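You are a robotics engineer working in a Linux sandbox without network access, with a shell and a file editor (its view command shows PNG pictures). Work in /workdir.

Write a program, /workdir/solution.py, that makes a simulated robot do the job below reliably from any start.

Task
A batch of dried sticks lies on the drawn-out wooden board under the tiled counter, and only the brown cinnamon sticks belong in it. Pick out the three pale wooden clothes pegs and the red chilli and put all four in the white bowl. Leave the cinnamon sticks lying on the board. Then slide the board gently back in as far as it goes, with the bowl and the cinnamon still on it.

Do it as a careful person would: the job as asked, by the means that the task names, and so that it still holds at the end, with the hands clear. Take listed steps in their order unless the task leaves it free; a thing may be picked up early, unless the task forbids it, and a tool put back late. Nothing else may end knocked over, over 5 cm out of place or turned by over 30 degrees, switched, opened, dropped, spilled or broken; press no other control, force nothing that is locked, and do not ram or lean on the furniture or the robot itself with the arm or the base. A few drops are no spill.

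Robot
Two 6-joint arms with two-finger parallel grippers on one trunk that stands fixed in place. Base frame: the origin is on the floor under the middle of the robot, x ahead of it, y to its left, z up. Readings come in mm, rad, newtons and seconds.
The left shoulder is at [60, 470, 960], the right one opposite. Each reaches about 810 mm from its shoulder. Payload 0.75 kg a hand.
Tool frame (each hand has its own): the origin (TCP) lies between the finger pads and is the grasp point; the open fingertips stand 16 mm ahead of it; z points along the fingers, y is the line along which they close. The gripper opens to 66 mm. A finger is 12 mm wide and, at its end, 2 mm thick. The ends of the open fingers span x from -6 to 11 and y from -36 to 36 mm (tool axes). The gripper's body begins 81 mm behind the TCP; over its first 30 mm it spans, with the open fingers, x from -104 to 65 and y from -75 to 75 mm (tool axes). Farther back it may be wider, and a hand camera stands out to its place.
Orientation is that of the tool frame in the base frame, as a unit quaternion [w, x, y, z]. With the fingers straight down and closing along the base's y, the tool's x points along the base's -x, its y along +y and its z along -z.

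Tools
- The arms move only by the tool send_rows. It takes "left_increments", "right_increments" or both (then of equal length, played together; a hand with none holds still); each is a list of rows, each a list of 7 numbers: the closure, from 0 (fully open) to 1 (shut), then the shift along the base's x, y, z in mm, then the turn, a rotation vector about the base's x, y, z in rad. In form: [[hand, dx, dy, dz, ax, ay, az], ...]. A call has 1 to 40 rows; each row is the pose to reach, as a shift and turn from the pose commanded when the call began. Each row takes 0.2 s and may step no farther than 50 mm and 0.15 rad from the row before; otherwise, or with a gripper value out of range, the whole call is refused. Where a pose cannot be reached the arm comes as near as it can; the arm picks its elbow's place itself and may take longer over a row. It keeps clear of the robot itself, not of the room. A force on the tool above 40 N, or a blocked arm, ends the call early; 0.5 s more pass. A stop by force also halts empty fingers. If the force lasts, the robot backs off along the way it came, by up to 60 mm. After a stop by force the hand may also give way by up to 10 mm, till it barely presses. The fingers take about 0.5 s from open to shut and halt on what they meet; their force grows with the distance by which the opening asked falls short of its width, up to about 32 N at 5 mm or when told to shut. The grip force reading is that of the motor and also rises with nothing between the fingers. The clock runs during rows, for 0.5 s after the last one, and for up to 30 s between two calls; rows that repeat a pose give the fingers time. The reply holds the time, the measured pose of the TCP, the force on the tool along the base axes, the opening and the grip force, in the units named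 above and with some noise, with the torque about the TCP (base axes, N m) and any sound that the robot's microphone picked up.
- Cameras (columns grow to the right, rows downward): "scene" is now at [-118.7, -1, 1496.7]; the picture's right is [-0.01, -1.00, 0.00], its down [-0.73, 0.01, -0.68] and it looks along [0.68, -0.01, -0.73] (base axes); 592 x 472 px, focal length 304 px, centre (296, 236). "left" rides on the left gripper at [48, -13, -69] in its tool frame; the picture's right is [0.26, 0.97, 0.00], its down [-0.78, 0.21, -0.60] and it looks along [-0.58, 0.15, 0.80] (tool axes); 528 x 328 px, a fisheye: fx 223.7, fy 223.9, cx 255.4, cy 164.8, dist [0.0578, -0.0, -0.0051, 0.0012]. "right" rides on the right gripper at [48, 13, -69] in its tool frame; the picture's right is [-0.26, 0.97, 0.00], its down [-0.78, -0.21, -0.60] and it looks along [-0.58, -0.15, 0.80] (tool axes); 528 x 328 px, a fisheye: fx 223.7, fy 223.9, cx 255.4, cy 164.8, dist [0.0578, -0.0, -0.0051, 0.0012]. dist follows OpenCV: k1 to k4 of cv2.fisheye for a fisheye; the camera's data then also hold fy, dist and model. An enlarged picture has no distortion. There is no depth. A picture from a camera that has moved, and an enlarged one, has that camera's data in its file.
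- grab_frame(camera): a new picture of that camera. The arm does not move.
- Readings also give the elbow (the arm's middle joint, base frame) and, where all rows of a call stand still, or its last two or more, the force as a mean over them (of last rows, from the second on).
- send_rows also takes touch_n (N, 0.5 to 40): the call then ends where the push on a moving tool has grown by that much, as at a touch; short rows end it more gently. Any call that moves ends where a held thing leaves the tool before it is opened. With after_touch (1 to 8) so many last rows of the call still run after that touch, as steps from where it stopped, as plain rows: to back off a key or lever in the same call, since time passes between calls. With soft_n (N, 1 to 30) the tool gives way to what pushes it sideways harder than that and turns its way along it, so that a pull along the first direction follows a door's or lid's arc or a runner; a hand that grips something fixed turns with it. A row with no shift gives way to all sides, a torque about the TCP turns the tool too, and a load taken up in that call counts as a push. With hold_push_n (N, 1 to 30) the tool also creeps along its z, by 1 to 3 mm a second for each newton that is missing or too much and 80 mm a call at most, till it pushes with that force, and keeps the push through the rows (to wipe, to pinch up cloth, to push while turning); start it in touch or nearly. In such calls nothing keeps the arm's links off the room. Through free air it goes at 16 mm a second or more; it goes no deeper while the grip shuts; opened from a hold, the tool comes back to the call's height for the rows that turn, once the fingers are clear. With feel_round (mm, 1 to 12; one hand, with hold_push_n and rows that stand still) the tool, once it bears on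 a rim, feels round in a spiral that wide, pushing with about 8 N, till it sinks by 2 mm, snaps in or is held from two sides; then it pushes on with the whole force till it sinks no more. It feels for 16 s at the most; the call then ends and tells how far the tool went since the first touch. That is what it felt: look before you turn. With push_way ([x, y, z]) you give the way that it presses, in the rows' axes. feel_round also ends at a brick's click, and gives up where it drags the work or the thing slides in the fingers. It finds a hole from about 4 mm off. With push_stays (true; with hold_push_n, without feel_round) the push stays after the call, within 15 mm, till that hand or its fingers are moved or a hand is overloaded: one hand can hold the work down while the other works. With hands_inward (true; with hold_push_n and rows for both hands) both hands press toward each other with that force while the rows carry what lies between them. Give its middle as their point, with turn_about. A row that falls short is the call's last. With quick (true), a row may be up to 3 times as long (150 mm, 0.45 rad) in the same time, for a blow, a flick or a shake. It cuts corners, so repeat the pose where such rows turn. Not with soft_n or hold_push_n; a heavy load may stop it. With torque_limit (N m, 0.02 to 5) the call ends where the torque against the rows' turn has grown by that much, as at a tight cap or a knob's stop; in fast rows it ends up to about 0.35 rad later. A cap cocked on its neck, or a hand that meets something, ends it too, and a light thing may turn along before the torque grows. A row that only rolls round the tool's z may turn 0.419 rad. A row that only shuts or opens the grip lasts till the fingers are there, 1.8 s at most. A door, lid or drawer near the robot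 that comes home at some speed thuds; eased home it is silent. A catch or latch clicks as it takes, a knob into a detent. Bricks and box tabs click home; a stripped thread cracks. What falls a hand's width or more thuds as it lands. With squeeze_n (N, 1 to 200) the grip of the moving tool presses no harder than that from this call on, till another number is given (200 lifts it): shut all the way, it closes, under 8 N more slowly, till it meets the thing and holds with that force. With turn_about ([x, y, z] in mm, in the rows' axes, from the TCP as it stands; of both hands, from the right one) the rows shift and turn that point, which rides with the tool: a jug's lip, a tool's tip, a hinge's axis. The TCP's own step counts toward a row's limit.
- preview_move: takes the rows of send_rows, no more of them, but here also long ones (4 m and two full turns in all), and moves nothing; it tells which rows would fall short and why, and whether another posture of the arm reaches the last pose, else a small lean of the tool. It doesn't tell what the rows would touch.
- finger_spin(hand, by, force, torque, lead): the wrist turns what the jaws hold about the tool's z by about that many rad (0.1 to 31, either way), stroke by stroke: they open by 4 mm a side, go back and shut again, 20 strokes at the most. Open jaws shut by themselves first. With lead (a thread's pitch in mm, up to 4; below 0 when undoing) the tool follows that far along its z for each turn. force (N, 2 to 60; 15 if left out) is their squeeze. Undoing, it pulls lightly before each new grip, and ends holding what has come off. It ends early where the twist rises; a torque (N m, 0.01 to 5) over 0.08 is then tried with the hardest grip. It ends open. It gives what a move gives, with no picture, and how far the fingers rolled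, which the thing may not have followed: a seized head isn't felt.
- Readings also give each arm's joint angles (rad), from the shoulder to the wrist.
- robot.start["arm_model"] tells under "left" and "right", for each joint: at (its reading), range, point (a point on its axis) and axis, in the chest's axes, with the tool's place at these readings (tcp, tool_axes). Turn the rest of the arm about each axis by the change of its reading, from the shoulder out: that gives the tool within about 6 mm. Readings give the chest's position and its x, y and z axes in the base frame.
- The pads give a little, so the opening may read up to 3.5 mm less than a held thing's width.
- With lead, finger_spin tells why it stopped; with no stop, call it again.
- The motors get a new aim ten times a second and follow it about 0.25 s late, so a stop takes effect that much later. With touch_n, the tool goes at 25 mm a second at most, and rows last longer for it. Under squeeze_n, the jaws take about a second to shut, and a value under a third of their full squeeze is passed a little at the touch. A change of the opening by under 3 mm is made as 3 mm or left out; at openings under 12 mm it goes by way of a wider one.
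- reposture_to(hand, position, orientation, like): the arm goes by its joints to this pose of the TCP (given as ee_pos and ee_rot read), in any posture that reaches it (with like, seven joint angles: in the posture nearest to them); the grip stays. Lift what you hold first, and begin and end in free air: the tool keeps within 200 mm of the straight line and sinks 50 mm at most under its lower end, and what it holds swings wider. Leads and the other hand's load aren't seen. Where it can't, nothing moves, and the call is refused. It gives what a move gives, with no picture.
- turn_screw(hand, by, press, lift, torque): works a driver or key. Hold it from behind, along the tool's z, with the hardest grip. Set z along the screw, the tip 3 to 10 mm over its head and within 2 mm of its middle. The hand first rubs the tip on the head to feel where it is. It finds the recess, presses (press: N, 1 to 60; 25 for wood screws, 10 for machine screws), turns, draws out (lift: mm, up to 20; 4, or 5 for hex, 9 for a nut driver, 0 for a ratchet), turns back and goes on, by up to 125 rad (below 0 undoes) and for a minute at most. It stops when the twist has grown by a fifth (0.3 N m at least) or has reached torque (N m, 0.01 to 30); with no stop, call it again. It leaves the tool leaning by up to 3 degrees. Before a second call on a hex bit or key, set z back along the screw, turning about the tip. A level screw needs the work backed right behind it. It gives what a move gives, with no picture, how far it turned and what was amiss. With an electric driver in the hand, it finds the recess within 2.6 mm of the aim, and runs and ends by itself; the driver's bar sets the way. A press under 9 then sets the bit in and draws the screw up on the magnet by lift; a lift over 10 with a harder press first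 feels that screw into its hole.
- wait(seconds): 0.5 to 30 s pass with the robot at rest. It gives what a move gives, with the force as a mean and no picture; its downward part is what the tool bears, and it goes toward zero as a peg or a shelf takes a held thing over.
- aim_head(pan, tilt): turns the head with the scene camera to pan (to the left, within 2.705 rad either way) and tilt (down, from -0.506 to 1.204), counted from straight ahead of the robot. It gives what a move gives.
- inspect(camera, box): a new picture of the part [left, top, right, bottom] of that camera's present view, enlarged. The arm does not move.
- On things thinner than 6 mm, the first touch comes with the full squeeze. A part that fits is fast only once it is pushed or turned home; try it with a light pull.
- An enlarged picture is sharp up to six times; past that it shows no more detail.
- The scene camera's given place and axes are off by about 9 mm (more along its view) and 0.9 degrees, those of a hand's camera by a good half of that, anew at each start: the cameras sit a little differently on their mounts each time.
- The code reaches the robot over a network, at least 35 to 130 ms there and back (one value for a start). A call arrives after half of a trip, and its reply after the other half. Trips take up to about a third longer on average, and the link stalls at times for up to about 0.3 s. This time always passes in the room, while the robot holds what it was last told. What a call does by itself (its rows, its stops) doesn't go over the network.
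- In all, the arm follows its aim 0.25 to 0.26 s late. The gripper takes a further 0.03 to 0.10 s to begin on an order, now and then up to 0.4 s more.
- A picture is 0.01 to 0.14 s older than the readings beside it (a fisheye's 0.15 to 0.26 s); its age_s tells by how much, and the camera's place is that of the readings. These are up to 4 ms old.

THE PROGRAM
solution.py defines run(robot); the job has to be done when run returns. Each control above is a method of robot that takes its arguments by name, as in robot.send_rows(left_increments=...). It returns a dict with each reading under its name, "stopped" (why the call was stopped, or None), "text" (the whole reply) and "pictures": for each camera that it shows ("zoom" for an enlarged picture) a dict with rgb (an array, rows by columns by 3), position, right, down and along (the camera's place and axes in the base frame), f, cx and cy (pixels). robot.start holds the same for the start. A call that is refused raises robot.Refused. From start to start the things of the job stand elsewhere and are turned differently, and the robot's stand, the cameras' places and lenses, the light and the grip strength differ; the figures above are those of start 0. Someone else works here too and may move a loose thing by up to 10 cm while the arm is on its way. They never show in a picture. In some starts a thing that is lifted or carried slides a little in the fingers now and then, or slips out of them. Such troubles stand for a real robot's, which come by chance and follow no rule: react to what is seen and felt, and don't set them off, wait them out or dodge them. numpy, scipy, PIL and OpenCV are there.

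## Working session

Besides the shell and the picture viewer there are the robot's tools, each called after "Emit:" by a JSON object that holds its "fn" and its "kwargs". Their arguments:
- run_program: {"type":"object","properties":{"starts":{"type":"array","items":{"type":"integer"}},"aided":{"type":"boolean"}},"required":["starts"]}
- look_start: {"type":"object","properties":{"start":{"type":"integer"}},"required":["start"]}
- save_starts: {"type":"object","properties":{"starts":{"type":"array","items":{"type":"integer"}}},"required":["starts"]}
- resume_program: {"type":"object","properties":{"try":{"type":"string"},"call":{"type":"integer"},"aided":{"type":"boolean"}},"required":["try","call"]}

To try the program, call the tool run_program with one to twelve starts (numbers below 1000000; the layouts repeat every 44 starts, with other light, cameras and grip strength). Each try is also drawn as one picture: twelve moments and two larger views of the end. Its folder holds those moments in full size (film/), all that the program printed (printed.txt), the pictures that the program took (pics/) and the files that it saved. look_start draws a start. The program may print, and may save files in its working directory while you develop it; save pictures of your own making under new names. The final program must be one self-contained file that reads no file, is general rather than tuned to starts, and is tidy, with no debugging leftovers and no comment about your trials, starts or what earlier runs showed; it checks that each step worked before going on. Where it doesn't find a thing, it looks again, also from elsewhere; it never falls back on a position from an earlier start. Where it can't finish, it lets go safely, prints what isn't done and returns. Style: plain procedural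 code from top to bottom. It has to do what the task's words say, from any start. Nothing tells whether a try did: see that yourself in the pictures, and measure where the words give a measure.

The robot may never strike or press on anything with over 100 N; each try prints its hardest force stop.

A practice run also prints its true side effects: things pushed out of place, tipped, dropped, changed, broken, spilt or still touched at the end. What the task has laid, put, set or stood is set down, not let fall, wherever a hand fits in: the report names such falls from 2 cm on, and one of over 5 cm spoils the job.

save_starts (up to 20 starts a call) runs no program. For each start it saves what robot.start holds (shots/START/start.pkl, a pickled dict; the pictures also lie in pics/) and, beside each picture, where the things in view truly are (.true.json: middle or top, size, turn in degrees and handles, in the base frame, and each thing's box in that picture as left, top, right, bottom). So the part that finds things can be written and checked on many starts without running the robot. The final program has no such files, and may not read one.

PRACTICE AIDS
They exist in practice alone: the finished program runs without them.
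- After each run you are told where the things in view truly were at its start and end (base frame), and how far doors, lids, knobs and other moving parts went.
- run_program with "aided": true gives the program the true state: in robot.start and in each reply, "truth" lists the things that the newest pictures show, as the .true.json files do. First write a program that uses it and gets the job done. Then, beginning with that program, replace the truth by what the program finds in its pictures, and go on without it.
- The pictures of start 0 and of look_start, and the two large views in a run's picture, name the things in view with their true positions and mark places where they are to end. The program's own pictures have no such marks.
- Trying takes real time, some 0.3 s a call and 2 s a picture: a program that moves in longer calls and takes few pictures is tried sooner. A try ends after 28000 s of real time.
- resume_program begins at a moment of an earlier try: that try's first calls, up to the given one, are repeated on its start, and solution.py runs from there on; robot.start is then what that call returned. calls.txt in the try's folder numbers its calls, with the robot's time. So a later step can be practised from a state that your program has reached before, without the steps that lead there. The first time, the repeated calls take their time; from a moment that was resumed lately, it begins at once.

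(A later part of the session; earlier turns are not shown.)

View /workdir/dev/m0.png

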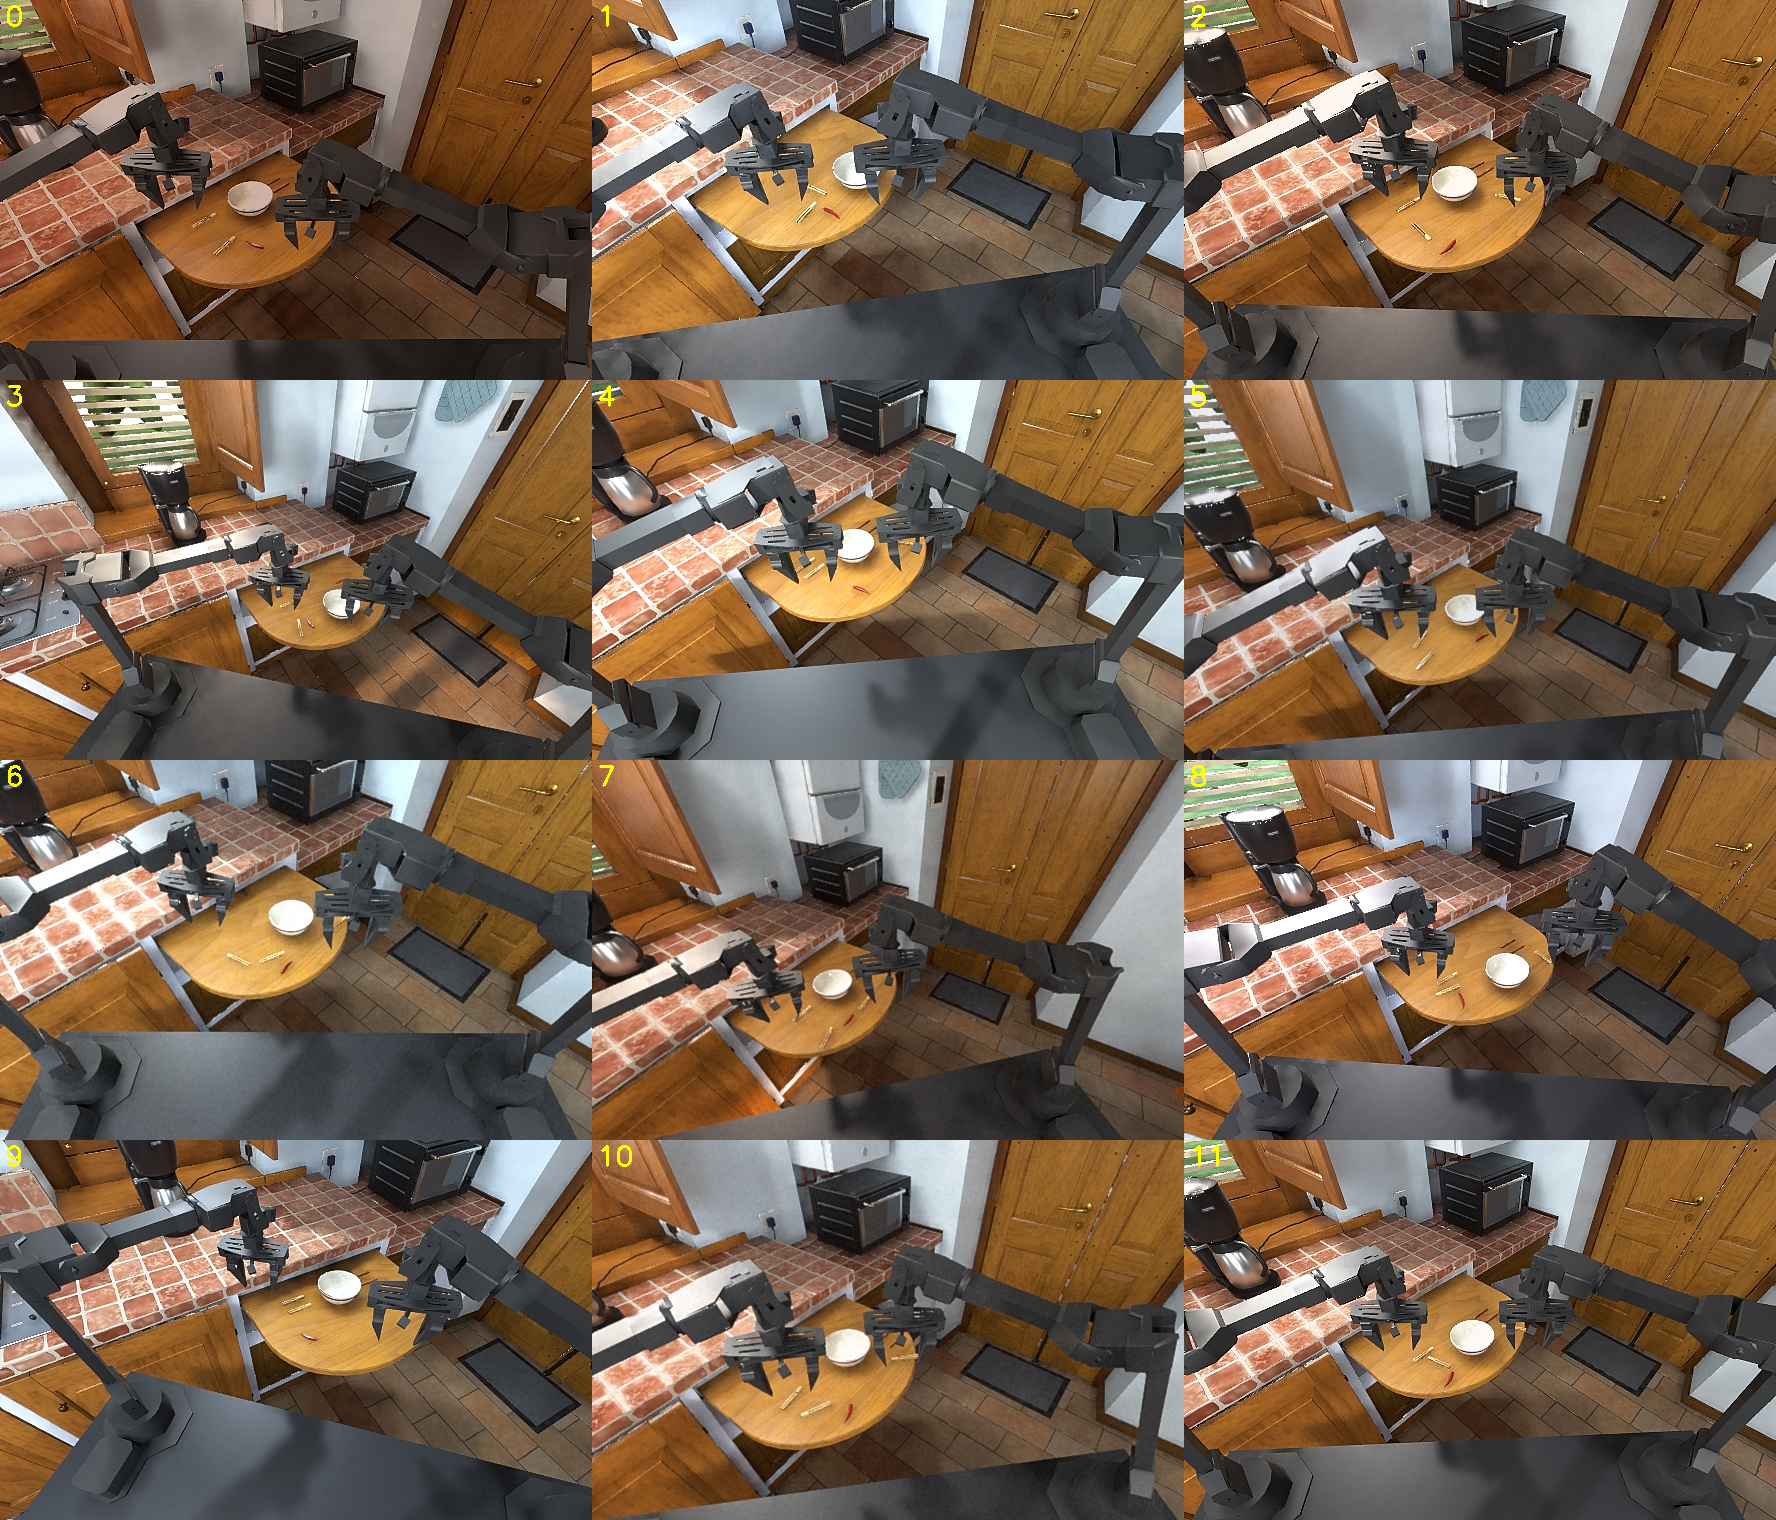

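```bash
cd /workdir; cat > dev/reach.py <<'E'
import pickle, json, numpy as np
L=np.array([60,470.]);R=np.array([60,-470.])
u=np.array([1,1])/2**.5; v=np.array([-1,1])/2**.5
def rel(yaw,d):
    a=(yaw-np.degrees(np.arctan2(d[1],d[0]))+90)%180-90
    return a
for s in range(44):
    th=json.load(open(f'shots/{s}/pics/000_scene.true.json'))['things']
    h=np.array([t for t in th if t['name']=='pull-out board'][0]['handles'][0][:2])
    o=[]
    for t in th:
        if 'yaw' not in t: continue
        c=np.array(t['centre'][:2]); dl=np.linalg.norm(c-L); dr=np.linalg.norm(c-R)
        n=t['name'].split()[-1][0]
        uv=f"[{(c-h)@u:.0f},{(c-h)@v:.0f}]"
        if n=='b': o.insert(0,f"B L{dl:.0f} R{dr:.0f}{uv}")
        elif n=='s': pass
        elif dl<dr: o.append(f"{n} L{dl:.0f}/{rel(t['yaw'],c-L):.0f}{uv}")
        else: o.append(f"{n} R{dr:.0f}/{rel(t['yaw'],c-R):.0f}{uv}")
    print(s,' | '.join(o))
E
python3 dev/reach.py
cat > solution.py <<'E'
import numpy as np, pickle
from scipy.spatial.transform import Rotation as Rot
def run(robot):
    s=robot.start
    L=np.array(s['left_ee_pos']);R=np.array(s['right_ee_pos'])
    dl=np.array([260,430,1120])-L; dr=np.array([260,-430,1100])-R
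    n=14
    r=robot.send_rows(left_increments=[[0,*(dl*(i+1)/n),0,0,0] for i in range(n)],right_increments=[[0,*(dr*(i+1)/n),0,0,0] for i in range(n)])
    print(r['text']); print({k:type(v) for k,v in r.items()}, list(r['pictures']))
    r=robot.aim_head(pan=0.05,tilt=0.78); print(r['text'], list(r['pictures']))
    r=robot.grab_frame(camera='scene'); print(r['text'])
    p=r['pictures']['scene']
    def proj(P):
        d=np.array(P)-p['position']; z=d@p['along']
        return p['cx']+p['f']*(d@p['right'])/z, p['cy']+p['f']*(d@p['down'])/z
    x,y=proj([570,40,800])
    k=p['f']/300
    for box in ([x-130*k,y-100*k,x+130*k,y+100*k],[x-100*k,y-40*k,x,y+40*k],[x-20*k,y-60*k,x+80*k,y+20*k]):
        r=robot.inspect(camera='scene',box=[int(b) for b in box]); print(r['text']); print({a:(b if a!='rgb' else b.shape) for a,b in r['pictures']['zoom'].items()})
    r=robot.preview_move(right_increments=[[0,300,300,-200,0,0,0],[0,450,300,-250,0,0,0]]); print(r)
    r=robot.wait(seconds=1); print(r['text'])
    r=robot.inspect(camera='right',box=[100,50,400,280]); print(r['text']); print({a:(b if a!='rgb' else b.shape) for a,b in r['pictures']['zoom'].items()})
    # side view of the counter with the right hand camera
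    n=14
    r=robot.send_rows(right_increments=[[1,*(np.array([60,100,-200])*(i+1)/n),*(np.array([0.4,-0.4,0.6])*(i+1)/n)] for i in range(n)])
    print(r['text'])
    r=robot.grab_frame(camera='right')
E
```

```text
0 B L680 R866[291,3] | c L551/-77[151,105] | p L498/-3[213,170] | p L564/-28[351,153] | p R720/-40[121,-199]
1 B L759 R697[115,-56] | c L602/-88[91,101] | p L564/1[152,142] | p L654/84[198,58] | p R713/-70[94,-206]
2 B L665 R807[282,4] | c L486/11[115,168] | p L469/80[219,191] | p L539/-22[342,154] | p R673/36[141,-109]
3 B L706 R665[139,-3] | c L560/87[146,143] | p L512/65[148,191] | p L569/-15[289,153] | p R702/-65[136,-199]
4 B L706 R764[238,4] | c L592/-72[103,112] | p L568/-15[283,153] | p L582/-19[333,153] | p R691/43[136,-164]
5 B L743 R722[194,-38] | c R604/80[78,4] | p L560/11[240,152] | p L502/7[156,202] | p R667/-83[97,-204]
6 B L714 R726[199,-58] | c L573/21[77,84] | p L486/-84[208,173] | p L568/-16[139,86] | p R645/-78[95,-190]
7 B L711 R757[231,-2] | c R615/89[88,86] | p L519/22[103,185] | p L562/-12[255,153] | p R618/-80[91,-18]
8 B L704 R641[115,-1] | c L525/67[144,177] | p L519/-18[206,188] | p L561/-12[252,153] | p R669/14[105,-188]
9 B L723 R845[320,3] | c L512/-62[199,194] | p L582/-19[330,153] | p L600/-23[379,153] | p R758/50[207,-161]
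10 B L711 R750[224,-53] | c L548/35[71,110] | p L497/-23[151,157] | p L493/-0[238,170] | p R616/62[74,-160]
11 B L694 R660[134,8] | c L541/29[88,164] | p L564/-80[166,139] | p L559/-9[231,151] | p R641/48[83,-165]
12 B L723 R845[320,3] | c L629/75[173,75] | p L582/-19[330,153] | p L599/-24[380,153] | p R733/64[194,-106]
13 B L691 R645[120,12] | c L553/-42[74,154] | p L514/-26[153,189] | p L557/-9[226,153] | p R639/-15[83,-157]
14 B L607 R739[211,50] | c L556/60[72,102] | p L454/13[108,200] | p L449/-12[181,206] | p R720/28[170,-200]
15 B L658 R710[185,-3] | c L524/61[243,140] | p L467/84[172,187] | p L532/-20[323,153] | p R659/-16[122,-139]
16 B L700 R692[115,4] | c L553/-27[196,161] | p L497/78[118,207] | p L579/-18[269,153] | p R709/49[110,-144]
17 B L686 R722[197,19] | c L543/-27[71,164] | p L512/75[210,196] | p L572/-16[298,153] | p R653/15[110,-118]
18 B L704 R736[211,3] | c L551/-16[244,162] | p L553/61[90,152] | p L557/8[202,149] | p R613/80[81,-57]
19 B L660 R780[255,3] | c L486/25[83,170] | p L478/-38[163,175] | p L529/-19[315,153] | p R710/29[159,-200]
20 B L701 R626[100,3] | c L568/26[86,137] | p L523/81[167,181] | p L644/86[233,66] | p R614/-72[61,-147]
21 B L725 R857[281,4] | c L568/1[120,136] | p L524/-19[192,190] | p L604/-25[340,153] | p R714/66[112,-154]
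22 B L712 R798[272,4] | c R681/-59[156,22] | p L568/-17[190,137] | p L583/-19[332,153] | p R673/-2[134,-100]
23 B L700 R673[97,4] | c L572/4[52,133] | p L550/-2[107,153] | p L679/-1[223,37] | p R680/-79[80,-146]
24 B L703 R602[76,3] | c L554/-12[106,150] | p L665/56[246,47] | p L564/-13[263,153] | p R684/46[139,-128]
25 B L700 R681[105,4] | c L536/68[74,168] | p L585/-13[225,134] | p L567/-21[141,139] | p R666/-74[65,-146]
26 B L758 R691[110,-54] | c L617/6[105,87] | p L522/52[104,182] | p L578/5[227,142] | p R711/-71[95,-197]
27 B L698 R703[177,6] | c L548/35[120,155] | p L547/-42[197,159] | p L561/-11[252,153] | p R634/56[89,-120]
28 B L666 R746[221,-8] | c L506/6[152,148] | p L447/-87[186,209] | p L523/-17[292,153] | p R648/-50[104,-168]
29 B L730 R713[185,-25] | c L576/-60[193,129] | p L591/11[129,112] | p L513/-77[211,194] | p R657/-47[100,-165]
30 B L699 R728[152,8] | c L557/85[107,146] | p L527/12[244,200] | p L589/-21[301,154] | p R702/-71[94,-175]
31 B L708 R769[193,4] | c L571/27[133,134] | p L574/-26[198,140] | p L573/-17[253,154] | p R693/-85[92,-151]
32 B L710 R741[215,-3] | c R593/-40[66,79] | p L545/-11[135,158] | p L563/-12[262,153] | p R634/26[84,-138]
33 B L628 R711[135,77] | c L498/0[90,206] | p L480/-7[145,227] | p L545/74[233,177] | p R685/-82[94,-110]
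34 B L654 R719[143,51] | c L526/-47[88,177] | p L502/-6[144,204] | p L523/-88[209,194] | p R664/7[81,-56]
35 B L712 R798[272,4] | c L604/-59[116,99] | p L537/16[185,168] | p L583/-19[332,153] | p R648/-31[91,-163]
36 B L717 R825[248,4] | c L562/77[71,141] | p L515/-31[216,204] | p L592/-22[308,153] | p R727/25[124,-162]
37 B L686 R702[177,18] | c L496/28[179,209] | p L559/-10[238,153] | p L569/-15[287,153] | p R688/-21[136,-156]
38 B L704 R742[216,3] | c R575/81[42,132] | p L610/-6[100,94] | p L503/-39[199,204] | p R601/-72[47,-147]
39 B L725 R854[328,3] | c L569/-70[240,143] | p L584/-20[339,153] | p L603/-24[388,153] | p R749/28[198,-157]
40 B L719 R832[256,4] | c L605/-14[120,100] | p L577/-18[266,154] | p L530/6[215,188] | p R733/-44[123,-187]
41 B L696 R644[119,7] | c L676/-26[225,33] | p L546/-69[74,161] | p L546/-27[198,160] | p R675/22[124,-149]
42 B L673 R740[215,34] | c L563/-2[86,143] | p L512/5[132,191] | p L501/-41[231,210] | p R628/-34[79,-133]
43 B L639 R620[95,65] | c L518/-47[87,187] | p L486/-1[145,217] | p L530/-60[235,181] | p R601/58[64,-80]
```

Emit:
{"fn": "run_program", "kwargs": {"starts": [0], "aided": true}}

```text
start 0: the program ran to its end; ended at 11 s after 11 calls; force stops 0; side effects: none; picture: runs/005_start0/film.png
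truly, at the start (base frame, mm): dried chilli middle [490.0, 126.0, 806.0], turned -116.0 degrees; soup bowl middle [662.0, 153.0, 830.0], turned -45.0 degrees; dolly peg middle [488.0, 216.0, 805.0], turned -34.0 degrees; dolly peg middle [598.0, 301.0, 805.0], turned -45.0 degrees; dolly peg middle [684.0, -110.0, 805.0], turned -10.0 degrees; pull-out board middle [728.0, 215.0, 786.0], slid to 200.0 (shut 0.0, open 200.0)
truly, at the end (base frame, mm): dried chilli middle [490.0, 126.0, 806.0], turned -116.0 degrees; soup bowl middle [662.0, 153.0, 830.0], turned -45.0 degrees; dolly peg middle [488.0, 216.0, 805.0], turned -34.0 degrees; dolly peg middle [598.0, 301.0, 805.0], turned -45.0 degrees; dolly peg middle [684.0, -110.0, 805.0], turned -10.0 degrees; pull-out board middle [728.0, 215.0, 786.0], slid to 200.0 (shut 0.0, open 200.0)
truly, parts that move: pull-out board slides from 0 (shut) to 200 (open) mm: 200 at the start, 200 to 200 on the way, 200 at the end
ly peg', 'centre': [488.0, 216.0, 805.0], 'size': [90.0, 12.0, 11.0], 'yaw': -34.0, 'tilt': 0, 'foot_top_z': [800.0, 811.0]}, {'name': 'dolly peg', 'centre': [598.0, 301.0, 805.0], 'size': [90.0, 12.0, 11.0], 'yaw': -45.0, 'tilt': 0, 'foot_top_z': [800.0, 811.0]}, {'name': 'dolly peg', 'centre': [684.0, -110.0, 805.0], 'size': [90.0, 12.0, 11.0], 'yaw': -10.0, 'tilt': 0, 'foot_top_z': [800.0, 811.0]}, {'name': 'pull-out board', 'centre': [728.0, 215.0, 786.0], 'handles': [[458.0, -55.0, 786.0]], 'moves': 'slides', 'axis': [-0.71, -0.71, 0.0], 'now': 200.0, 'shut_open': [0.0, 200.0]}], 'pictures': {}}
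clock: 7.0
left_ee_pos: [262.3, 429.4, 1122.1]
left_ee_rot: [-0.003, 0.001, 1.0, 0.0]
left_wrist_force: [7.8, -3.0, 4.9]
left_mean force: [8.84, -2.94, 4.95]
left_torque: [-0.14, -0.27, 0.02]
left_opening: 66.1
left_grasp_force: 0.0
left_joint angles: [0.197, -0.475, 0.0, 1.819, 0.002, 1.806, 0.195]
left_elbow: [-22.8, 485.9, 1254.0]
right_ee_pos: [260.9, -428.2, 1106.8]
right_ee_rot: [-0.006, 0.0, 1.0, 0.002]
right_wrist_force: [7.5, 2.2, 2.7]
right_mean force: [7.76, 3.19, 3.25]
right_torque: [-0.03, -0.32, -0.01]
right_opening: 66.1
right_grasp_force: 0.1
right_joint angles: [0.199, -0.487, 0.0, 1.878, 0.005, 1.763, 0.201]
right_elbow: [-26.0, -487.0, 1252.8]
chest position: [-0.1, -0.0, 960.0]
chest axes: [[1.0, 0.0, 0.0], [0.0, 1.0, 0.0], [0.0, 0.0, 1.0]]
head pan, tilt: [0.051, 0.78]
1.40 times; it has an f, cx and cy of its own
{'position': array([ 212.5, -416.5, 1177.7]), 'right': array([0.256 , 0.9667, 0.0012]), 'down': array([ 0.783 , -0.2081,  0.5862]), 'along': array([ 0.5668, -0.149 , -0.8102]), 'f': 313.4, 'cx': 276.5, 'cy': 263.4, 'age_s': 0.233, 'rgb': (528, 528, 3)}
clock: 10.7
left_ee_pos: [261.9, 429.6, 1121.9]
left_ee_rot: [-0.004, 0.0, 1.0, 0.0]
left_wrist_force: [7.1, -2.5, 3.3]
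left_torque: [-0.08, -0.23, 0.03]
left_opening: 66.1
left_grasp_force: 0.0
left_joint angles: [0.195, -0.476, 0.0, 1.82, 0.002, 1.808, 0.195]
left_elbow: [-22.8, 485.9, 1254.0]
right_ee_pos: [319.2, -330.7, 911.0]
right_ee_rot: [0.194, -0.293, 0.915, 0.199]
right_wrist_force: [0.7, -1.1, 7.9]
right_torque: [-0.01, 0.29, 0.24]
right_opening: 0.0
right_grasp_force: 25.0
right_joint angles: [0.206, -0.262, 0.0, 2.496, 0.733, 0.674, -0.946]
right_elbow: [39.9, -474.0, 1265.1]
right joints allow a turn about the tool's z of: [4.014, -2.094]
chest position: [-0.1, -0.0, 960.0]
chest axes: [[1.0, 0.0, 0.0], [0.0, 1.0, 0.0], [0.0, 0.0, 1.0]]
head pan, tilt: [0.051, 0.78]
```

```bash
cd /workdir; ls -R runs/005_start0; cat runs/005_start0/calls.txt; cut -c1-600 runs/005_start0/printed.txt | grep -v -E "elbow|torque|chest|grasp_force" | head -120
```

```text
runs/005_start0:
calls.txt
film
film.png
pics
printed.txt
solution.py

runs/005_start0/film:
00_0s.png
01_0s.png
02_5s.png
03_5s.png
04_5s.png
05_5s.png
06_11s.png
07_11s.png
08_11s.png
09_11s.png
10_11s.png
11_11s.png

runs/005_start0/pics:
000_left.json
000_left.png
000_right.json
000_right.png
000_scene.json
000_scene.png
003_scene.json
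003_scene.png
004_zoom.json
004_zoom.png
005_zoom.json
005_zoom.png
006_zoom.json
006_zoom.png
009_zoom.json
009_zoom.png
012_right.json
012_right.png
1 3.4 s send_rows
2 4.6 s aim_head
3 4.7 s grab_frame
4 4.9 s inspect
5 5.0 s inspect
6 5.2 s inspect
7 5.3 s preview_move
8 7.0 s wait
9 7.2 s inspect
10 10.7 s send_rows
11 10.9 s grab_frame
clock: 3.4
left_ee_pos: [263.2, 428.8, 1122.6]
left_ee_rot: [-0.003, 0.001, 1.0, 0.0]
left_wrist_force: [9.9, -3.5, 6.1]
left_opening: 66.1
left_joint angles: [0.199, -0.473, 0.0, 1.815, 0.002, 1.806, 0.195]
right_ee_pos: [261.6, -426.8, 1107.2]
right_ee_rot: [-0.004, -0.001, 1.0, 0.002]
right_wrist_force: [11.2, 3.0, 7.2]
right_opening: 66.1
right_joint angles: [0.206, -0.485, 0.0, 1.876, 0.005, 1.761, 0.204]
left joints allow a turn about the tool's z of: [3.142, -2.793]
right joints allow a turn about the tool's z of: [2.793, -3.142]
head pan, tilt: [-0.012, 0.822]
clock: 4.6
left_ee_pos: [262.8, 429.2, 1122.5]
left_ee_rot: [-0.003, 0.001, 1.0, 0.0]
left_wrist_force: [8.4, -3.9, 5.6]
left_opening: 66.1
left_joint angles: [0.197, -0.475, 0.0, 1.817, 0.002, 1.806, 0.195]
right_ee_pos: [261.3, -428.1, 1107.0]
right_ee_rot: [-0.005, 0.0, 1.0, 0.002]
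right_wrist_force: [8.3, 3.3, 3.9]
right_opening: 66.1
right_joint angles: [0.201, -0.485, 0.0, 1.876, 0.005, 1.761, 0.201]
head pan, tilt: [0.051, 0.78] []
taken
2.24 times; it has an f, cx and cy of its own
{'position': array([-116.4,    4.7, 1500.5]), 'right': array([ 0.051 , -0.9987,  0.    ]), 'down': array([-0.7023, -0.0359, -0.7109]), 'along': array([ 0.71  ,  0.0362, -0.7033]), 'f': 682.8, 'cx': 298.2, 'cy': 225.9, 'age_s': 0.013, 'rgb': (472, 592, 3)}
5.76 times; it has an f, cx and cy of its own
{'position': array([-116.4,    4.7, 1500.5]), 'right': array([ 0.051 , -0.9987,  0.    ]), 'down': array([-0.7023, -0.0359, -0.7109]), 'along': array([ 0.71  ,  0.0362, -0.7033]), 'f': 1752.6, 'cx': 592.4, 'cy': 213.0, 'age_s': 0.044, 'rgb': (472, 592, 3)}
5.80 times; it has an f, cx and cy of its own
{'position': array([-116.4,    4.7, 1500.5]), 'right': array([ 0.051 , -0.9987,  0.    ]), 'down': array([-0.7023, -0.0359, -0.7109]), 'along': array([ 0.71  ,  0.0362, -0.7033]), 'f': 1767.2, 'cx': 121.9, 'cy': 331.8, 'age_s': 0.038, 'rgb': (472, 592, 3)}
{'stopped': None, 'text': 'right hand would fall short: row 1, 2 (row 1: the arm is stretched; short by 18.0 mm and 0.0 rad; no clear posture reaches the last pose from here)', 'right hand would fall short': 'row 1, 2 (row 1: the arm is stretched; short by 18.0 mm and 0.0 rad; no clear posture reaches the last pose from here)', 'truth': [{'name': 'dried chilli', 'centre': [490.0, 126.0, 806.0], 'size': [68.0, 12.0, 13.0], 'yaw': -116.0, 'tilt': 0, 'foot_top_z': [800.0, 813.0]}, {'name': 'soup bowl', 'centre': [662.0, 153.0, 830.0], 'size': [150.0, 143.0, 61.0], 'yaw': -45.0, 'tilt': 0, 'foot_t
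clock: 7.0
left_ee_pos: [262.3, 429.4, 1122.1]
left_ee_rot: [-0.003, 0.001, 1.0, 0.0]
left_wrist_force: [7.8, -3.0, 4.9]
left_mean force: [8.84, -2.94, 4.95]
left_opening: 66.1
left_joint angles: [0.197, -0.475, 0.0, 1.819, 0.002, 1.806, 0.195]
right_ee_pos: [260.9, -428.2, 1106.8]
right_ee_rot: [-0.006, 0.0, 1.0, 0.002]
right_wrist_force: [7.5, 2.2, 2.7]
right_mean force: [7.76, 3.19, 3.25]
right_opening: 66.1
right_joint angles: [0.199, -0.487, 0.0, 1.878, 0.005, 1.763, 0.201]
head pan, tilt: [0.051, 0.78]
1.40 times; it has an f, cx and cy of its own
{'position': array([ 212.5, -416.5, 1177.7]), 'right': array([0.256 , 0.9667, 0.0012]), 'down': array([ 0.783 , -0.2081,  0.5862]), 'along': array([ 0.5668, -0.149 , -0.8102]), 'f': 313.4, 'cx': 276.5, 'cy': 263.4, 'age_s': 0.233, 'rgb': (528, 528, 3)}
clock: 10.7
left_ee_pos: [261.9, 429.6, 1121.9]
left_ee_rot: [-0.004, 0.0, 1.0, 0.0]
left_wrist_force: [7.1, -2.5, 3.3]
left_opening: 66.1
left_joint angles: [0.195, -0.476, 0.0, 1.82, 0.002, 1.808, 0.195]
right_ee_pos: [319.2, -330.7, 911.0]
right_ee_rot: [0.194, -0.293, 0.915, 0.199]
right_wrist_force: [0.7, -1.1, 7.9]
right_opening: 0.0
right_joint angles: [0.206, -0.262, 0.0, 2.496, 0.733, 0.674, -0.946]
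right joints allow a turn about the tool's z of: [4.014, -2.094]
head pan, tilt: [0.051, 0.78]
```

View /workdir/runs/005_start0/pics/004_zoom.png

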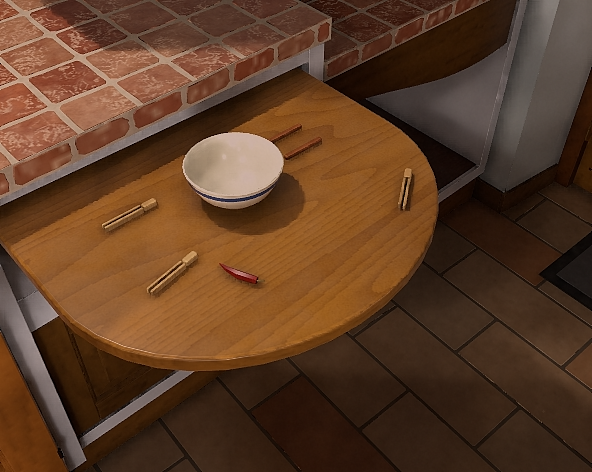

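View /workdir/runs/005_start0/pics/005_zoom.png

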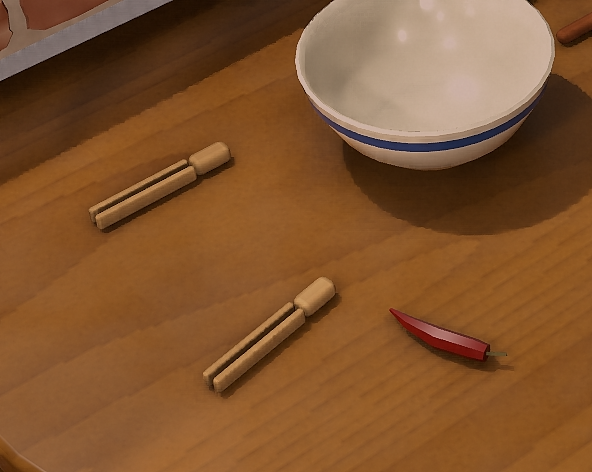

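View /workdir/runs/005_start0/pics/006_zoom.png

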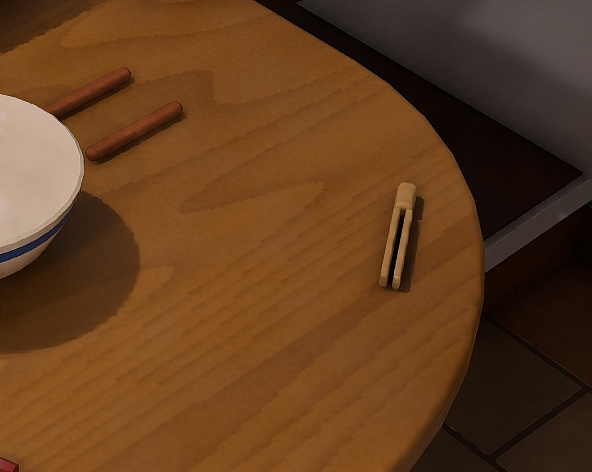

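View /workdir/runs/005_start0/film.png

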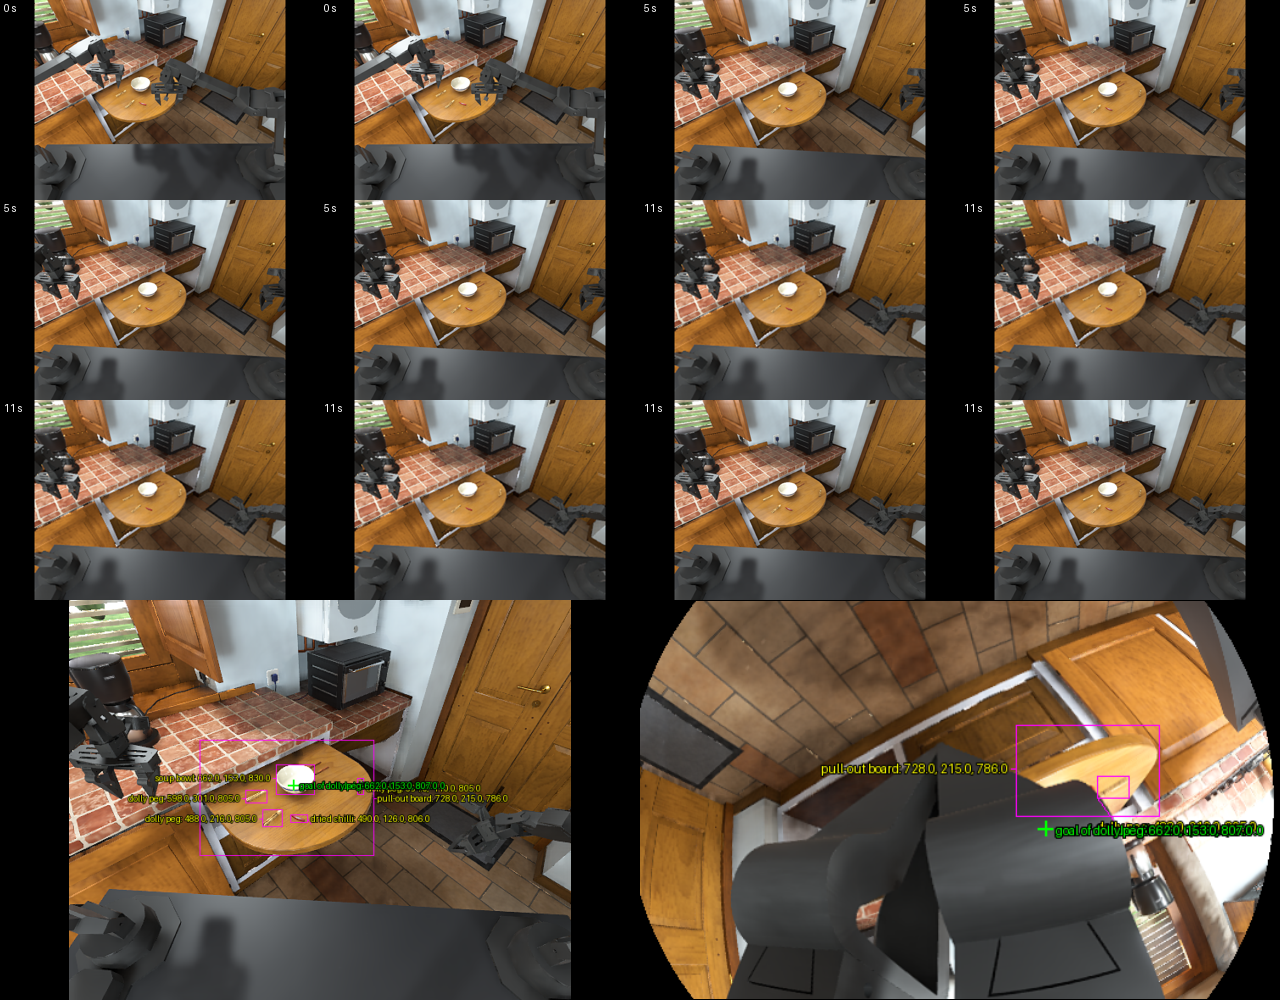

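View /workdir/runs/005_start0/pics/012_right.png

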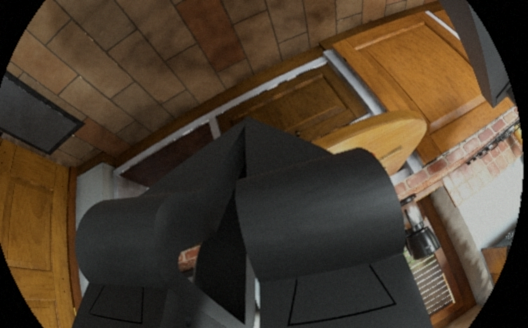

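```bash
cd /workdir; cat > dev/util.py <<'E'
import json, cv2, numpy as np
def load(path):
    p=json.load(open(path.replace('.png','.json')))
    for k in ('position','right','down','along','dist'):
        if k in p: p[k]=np.array(p[k],float)
    p['rgb']=cv2.imread(path)[:,:,::-1].copy()
    return p
def project(p,P):
    d=np.asarray(P,float)-p['position']
    x,y,z=d@p['right'],d@p['down'],d@p['along']
    if p.get('model')=='fisheye':
        r=np.hypot(x,y)+1e-9; t=np.arctan2(r,z); k=p['dist']
        td=t*(1+k[0]*t**2+k[1]*t**4+k[2]*t**6+k[3]*t**8)
        return np.stack([p['cx']+p['f']*td*x/r,p['cy']+p['fy']*td*y/r],-1)
    return np.stack([p['cx']+p['f']*x/z,p['cy']+p['f']*y/z],-1)
def ray(p,px):
    px=np.asarray(px,float)
    x=(px[...,0]-p['cx'])/p['f']; y=(px[...,1]-p['cy'])/p.get('fy',p['f'])
    if p.get('model')=='fisheye':
        td=np.hypot(x,y)+1e-9; t=td.copy(); k=p['dist']
        for _ in range(10): t=td/(1+k[0]*t**2+k[1]*t**4+k[2]*t**6+k[3]*t**8)
        x,y,z=np.sin(t)*x/td,np.sin(t)*y/td,np.cos(t)
    else: z=np.ones_like(x)
    d=x[...,None]*p['right']+y[...,None]*p['down']+z[...,None]*p['along']
    return d/np.linalg.norm(d,axis=-1,keepdims=True)
def onplane(p,px,z):
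    d=ray(p,px); return p['position']+d*((z-p['position'][2])/d[...,2])[...,None]
U=np.array([1,1,0])/2**.5; V=np.array([-1,1,0])/2**.5
def rect(p,h,z,u0=-50,u1=700,v0=-400,v1=400,s=1):
    uu,vv=np.meshgrid(np.arange(u1,u0,-s),np.arange(v1,v0,-s),indexing='ij')
    P=np.array([h[0],h[1],z])+uu[...,None]*U+vv[...,None]*V
    q=project(p,P).astype(np.float32)
    return cv2.remap(p['rgb'],q[...,0],q[...,1],cv2.INTER_CUBIC)
def save(path,rgb): cv2.imwrite(path,np.ascontiguousarray(rgb[:,:,::-1]))
E
cat > dev/t1.py <<'E'
from util import *
p=load('../runs/005_start0/pics/004_zoom.png')
im=rect(p,[458,-55],800)
im=np.clip(im*1.5,0,255).astype(np.uint8)
for u in range(0,700,100): cv2.line(im,(0,700-u),(800,700-u),(0,255,0),1); cv2.putText(im,str(u),(0,700-u),0,.5,(0,255,255))
for v in range(-300,400,100): cv2.line(im,(400-v,0),(400-v,750),(0,255,0),1); cv2.putText(im,str(v),(400-v,740),0,.5,(0,255,255))
save('a.png',im)
h=np.array([458,-55,0])
for name,px in [('counter top corner',(331,18)),('counter bottom corner',(331,40)),('top left',(0,167)),('bottom left',(0,200)),('rail bottom left',(0,207)),('rail bot right',(308,64))]:
    for z in (908,900,880,868,860,850):
        P=onplane(p,np.array(px),z); print(name,z,np.round([(P-h)@U,(P-h)@V]))
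E
cd dev; python3 t1.py
```

```text
counter top corner 908 [ 432. -349.]
counter top corner 900 [ 443. -360.]
counter top corner 880 [ 470. -387.]
counter top corner 868 [ 486. -403.]
counter top corner 860 [ 497. -414.]
counter top corner 850 [ 510. -428.]
counter bottom corner 908 [ 377. -296.]
counter bottom corner 900 [ 387. -306.]
counter bottom corner 880 [ 412. -331.]
counter bottom corner 868 [ 427. -346.]
counter bottom corner 860 [ 437. -356.]
counter bottom corner 850 [ 450. -369.]
top left 908 [435. 270.]
top left 900 [445. 268.]
top left 880 [472. 262.]
top left 868 [489. 258.]
top left 860 [499. 256.]
top left 850 [513. 253.]
bottom left 908 [372. 299.]
bottom left 900 [382. 297.]
bottom left 880 [407. 292.]
bottom left 868 [422. 289.]
bottom left 860 [432. 287.]
bottom left 850 [444. 285.]
rail bottom left 908 [360. 305.]
rail bottom left 900 [369. 303.]
rail bottom left 880 [394. 298.]
rail bottom left 868 [408. 295.]
rail bottom left 860 [418. 293.]
rail bottom left 850 [430. 291.]
rail bot right 908 [ 347. -215.]
rail bot right 900 [ 357. -224.]
rail bot right 880 [ 381. -246.]
rail bot right 868 [ 395. -260.]
rail bot right 860 [ 405. -269.]
rail bot right 850 [ 417. -280.]
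```

View /workdir/dev/a.png

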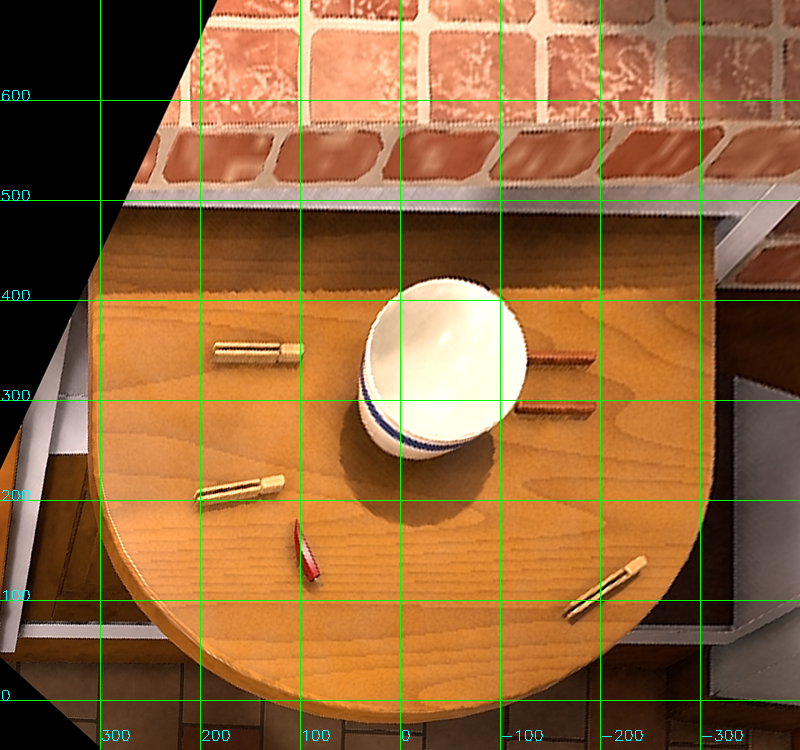

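```bash
cd /workdir; cat > dev/lib0.py <<'E'
import numpy as np, pickle
from scipy.spatial.transform import Rotation as Rot
SH={'left':np.array([60,470,960.]),'right':np.array([60,-470,960.])}
R0=Rot.from_matrix(np.diag([-1,1,-1.]))
U=np.array([1,1,0])/2**.5; V=np.array([-1,1,0])/2**.5; Z=np.array([0,0,1.])
S={}
def frame(az,tilt,roll=0): return Rot.from_euler('z',az,degrees=True)*Rot.from_euler('y',-tilt,degrees=True)*R0*Rot.from_euler('z',roll,degrees=True)
def pose(h):
    r=S['r']; q=r[h+'_ee_rot']
    return np.array(r[h+'_ee_pos']),Rot.from_quat([q[1],q[2],q[3],q[0]])
def show(h,tag=''):
    r=S['r']
    extra=[l for l in r['text'].split('\n') if not l.startswith(('left_','right_','chest','head','clock','left joints','right joints'))]
    print(tag,r['clock'],r[h+'_ee_pos'],'F',r[h+'_wrist_force'],r.get(h+'_mean force'),'op',r[h+'_opening'],r[h+'_grasp_force'],'q',r[h+'_joint angles'],r['stopped'],extra)
def move(robot,h,P,R,g,step=35,hold=0,**kw):
    p,r=pose(h)
    if R is None: R=r
    rv=(R*r.inv()).as_rotvec()
    w0=p-200*r.apply(Z); w1=np.array(P)-200*R.apply(Z)
    n=int(np.ceil(max(np.linalg.norm(np.array(P)-p)/step,np.linalg.norm(w1-w0)/step,np.linalg.norm(rv)/0.11,1)))
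    rows=[]
    for i in range(1,n+1):
        t=i/n
        rows.append([g,*(w0+(w1-w0)*t+200*(Rot.from_rotvec(rv*t)*r).apply(Z)-p),*(rv*t)])
    rows+=[rows[-1]]*hold
    S['r']=robot.send_rows(**{h+'_increments':[[float(x) for x in r] for r in rows]},**kw)
    return S['r']
def shift(robot,h,d,g,n=1,hold=0,**kw):
    rows=[[g,*(np.array(d,float)*(i+1)/n),0,0,0] for i in range(n)]
    rows+=[rows[-1]]*hold
    S['r']=robot.send_rows(**{h+'_increments':[[float(x) for x in r] for r in rows]},**kw)
    return S['r']
def truth(r,name): return [t for t in r['truth'] if name in t['name']]
def proj(p,P):
    d=np.array(P)-p['position']; z=d@p['along']
    return p['cx']+p['f']*(d@p['right'])/z, p['cy']+p['f']*(d@p['down'])/z
def zoom(robot,P,half):
    if 'scene' not in S: S['scene']=robot.grab_frame(camera='scene')['pictures']['scene']
    p=S['scene']; x,y=proj(p,P); k=half*p['f']/np.linalg.norm(np.array(P)-p['position'])
    return robot.inspect(camera='scene',box=[int(x-k),int(y-k*.8),int(x+k),int(y+k*.8)])
E
cat dev/lib0.py > solution.py; cat >> solution.py <<'E'
def run(robot):
    S['r']=robot.start
    H=np.array(truth(robot.start,'board')[0]['handles'][0])
    move(robot,'left',[260,430,1120],None,0)
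    move(robot,'right',[260,-400,1050],frame(15,0),0)
    S['r']=robot.aim_head(pan=0.05,tilt=0.78)
    P=H-60*U
    az=np.degrees(np.arctan2(*(P-SH['right'])[1::-1]))
    move(robot,'right',P+90*Z,frame(az,65),0); show('right')
    robot.grab_frame(camera='right')
    robot.inspect(camera='right',box=[150,120,380,328])
    move(robot,'right',P+50*Z,frame(az,65),0); show('right')
    robot.inspect(camera='right',box=[150,120,380,328])
    move(robot,'right',P+5*Z,frame(az,65),1); show('right')
    move(robot,'right',P+5*Z,frame(az,65),1,hold=2); show('right')
    zoom(robot,H,150)
    for i in range(15):
        r=shift(robot,'right',20*U,1,n=5); show('right')
        if i%3==2:
            z=zoom(robot,H+250*U,300); print([(t['name'],t['centre'],t.get('now'),t.get('tilt')) for t in z['truth'] if t['name'] in('soup bowl','pull-out board')])
        if r['stopped']: break
    shift(robot,'right',-80*U,1,n=5); show('right')
    zoom(robot,H+350*U,300)
E
```

```text
(no output)
```

Emit:
{"fn": "run_program", "kwargs": {"starts": [0], "aided": true}}

```text
start 0: the program ran to its end; ended at 40 s after 34 calls; force stops 0; side effects: bowl was pushed out of place; picture: runs/006_start0/film.png
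truly, at the start (base frame, mm): dried chilli middle [490.0, 126.0, 806.0], turned -116.0 degrees; soup bowl middle [662.0, 153.0, 830.0], turned -45.0 degrees; dolly peg middle [488.0, 216.0, 805.0], turned -34.0 degrees; dolly peg middle [598.0, 301.0, 805.0], turned -45.0 degrees; dolly peg middle [684.0, -110.0, 805.0], turned -10.0 degrees; pull-out board middle [728.0, 215.0, 786.0], slid to 200.0 (shut 0.0, open 200.0)
truly, at the end (base frame, mm): dried chilli middle [627.0, 263.0, 806.0], turned -116.0 degrees; soup bowl middle [730.0, 219.0, 830.0], turned -43.0 degrees; dolly peg middle [626.0, 354.0, 805.0], turned -34.0 degrees; dolly peg middle [736.0, 439.0, 805.0], turned -45.0 degrees; dolly peg middle [821.0, 28.0, 805.0], turned -10.0 degrees; pull-out board middle [866.0, 352.0, 786.0], slid to 5.2 (shut 0.0, open 200.0); cinnamon stick middle [913.0, 191.0, 804.0], turned -45.0 degrees
truly, parts that move: pull-out board slides from 0 (shut) to 200 (open) mm: 200 at the start, 5.2 to 200 on the way, 5.2 at the end
480.9, -29.3, 784.3] F [-16.2, -16.5, 10.3] None op 0.0 25.2 q [0.806, 0.824, 0.0, 1.716, -0.009, -0.508, 0.003] None []
 24.1 [495.1, -15.2, 784.2] F [-17.4, -16.4, 10.2] None op 0.0 25.3 q [0.806, 0.862, 0.0, 1.62, -0.012, -0.45, 0.005] None []
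[('soup bowl', [714.0, 205.0, 830.0], None, 0), ('pull-out board', [780.0, 267.0, 786.0], 126.4, None)]
 25.9 [508.9, -0.5, 783.7] F [-16.9, -18.2, 9.9] None op 0.0 25.0 q [0.805, 0.906, 0.0, 1.517, -0.019, -0.389, 0.009] None []
 27.5 [523.4, 14.3, 782.6] F [-19.0, -18.0, 9.7] None op 0.0 24.9 q [0.805, 0.958, 0.0, 1.4, -0.023, -0.328, 0.014] None []
 29.2 [537.0, 28.3, 782.2] F [-19.9, -20.5, 10.2] None op 0.0 25.3 q [0.805, 1.011, 0.0, 1.281, -0.028, -0.26, 0.019] None []
[('soup bowl', [730.0, 219.0, 830.0], None, 0), ('pull-out board', [823.0, 310.0, 786.0], 65.8, None)]
 31.0 [551.7, 43.4, 782.4] F [-21.5, -21.8, 10.6] None op 0.0 24.8 q [0.805, 1.072, 0.0, 1.143, -0.042, -0.183, 0.033] None []
 32.7 [565.2, 57.5, 782.0] F [-22.1, -24.7, 10.6] None op 0.0 25.4 q [0.805, 1.143, 0.0, 0.99, -0.086, -0.101, 0.077] None []
 34.5 [576.5, 71.1, 781.3] F [-15.3, -29.7, 11.9] None op 0.0 25.6 q [0.808, 1.22, 0.0, 0.824, -0.185, -0.014, 0.178] None ['right hand out of reach, approached as far as the arm can: row 5 (row 5: joint 2 at its end (1 is at the shoulder); short by 3.0 mm and 0.0 rad)']
[('soup bowl', [730.0, 219.0, 830.0], None, 0), ('pull-out board', [865.0, 352.0, 786.0], 6.0, None)]
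 35.7 [576.6, 71.2, 781.3] F [-14.3, -29.3, 12.3] None op 0.0 24.8 q [0.808, 1.222, 0.0, 0.822, -0.19, -0.014, 0.183] None ['right hand out of reach, approached as far as the arm can: row 1 (row 1: joint 2 at its end (1 is at the shoulder); short by 4.0 mm and 0.0 rad)']
 36.6 [576.7, 71.2, 781.3] F [-13.6, -28.4, 11.9] None op 0.0 25.0 q [0.808, 1.222, 0.0, 0.82, -0.199, -0.01, 0.192] None ['right hand out of reach, approached as far as the arm can: row 1 (row 1: joint 2 at its end (1 is at the shoulder); short by 4.0 mm and 0.0 rad)']
 37.6 [577.0, 71.4, 781.4] F [-12.3, -25.6, 11.3] None op 0.0 25.2 q [0.808, 1.223, 0.0, 0.815, -0.211, -0.005, 0.204] None ['right hand out of reach, approached as far as the arm can: row 1 (row 1: joint 2 at its end (1 is at the shoulder); short by 4.0 mm and 0.0 rad)']
[('soup bowl', [730.0, 219.0, 830.0], None, 0), ('pull-out board', [866.0, 352.0, 786.0], 5.3, None)]
 39.5 [521.5, 8.9, 758.8] F [13.6, 14.3, -12.8] None op 0.0 24.7 q [0.803, 0.997, 0.0, 1.391, -0.017, -0.321, 0.009] None []
```

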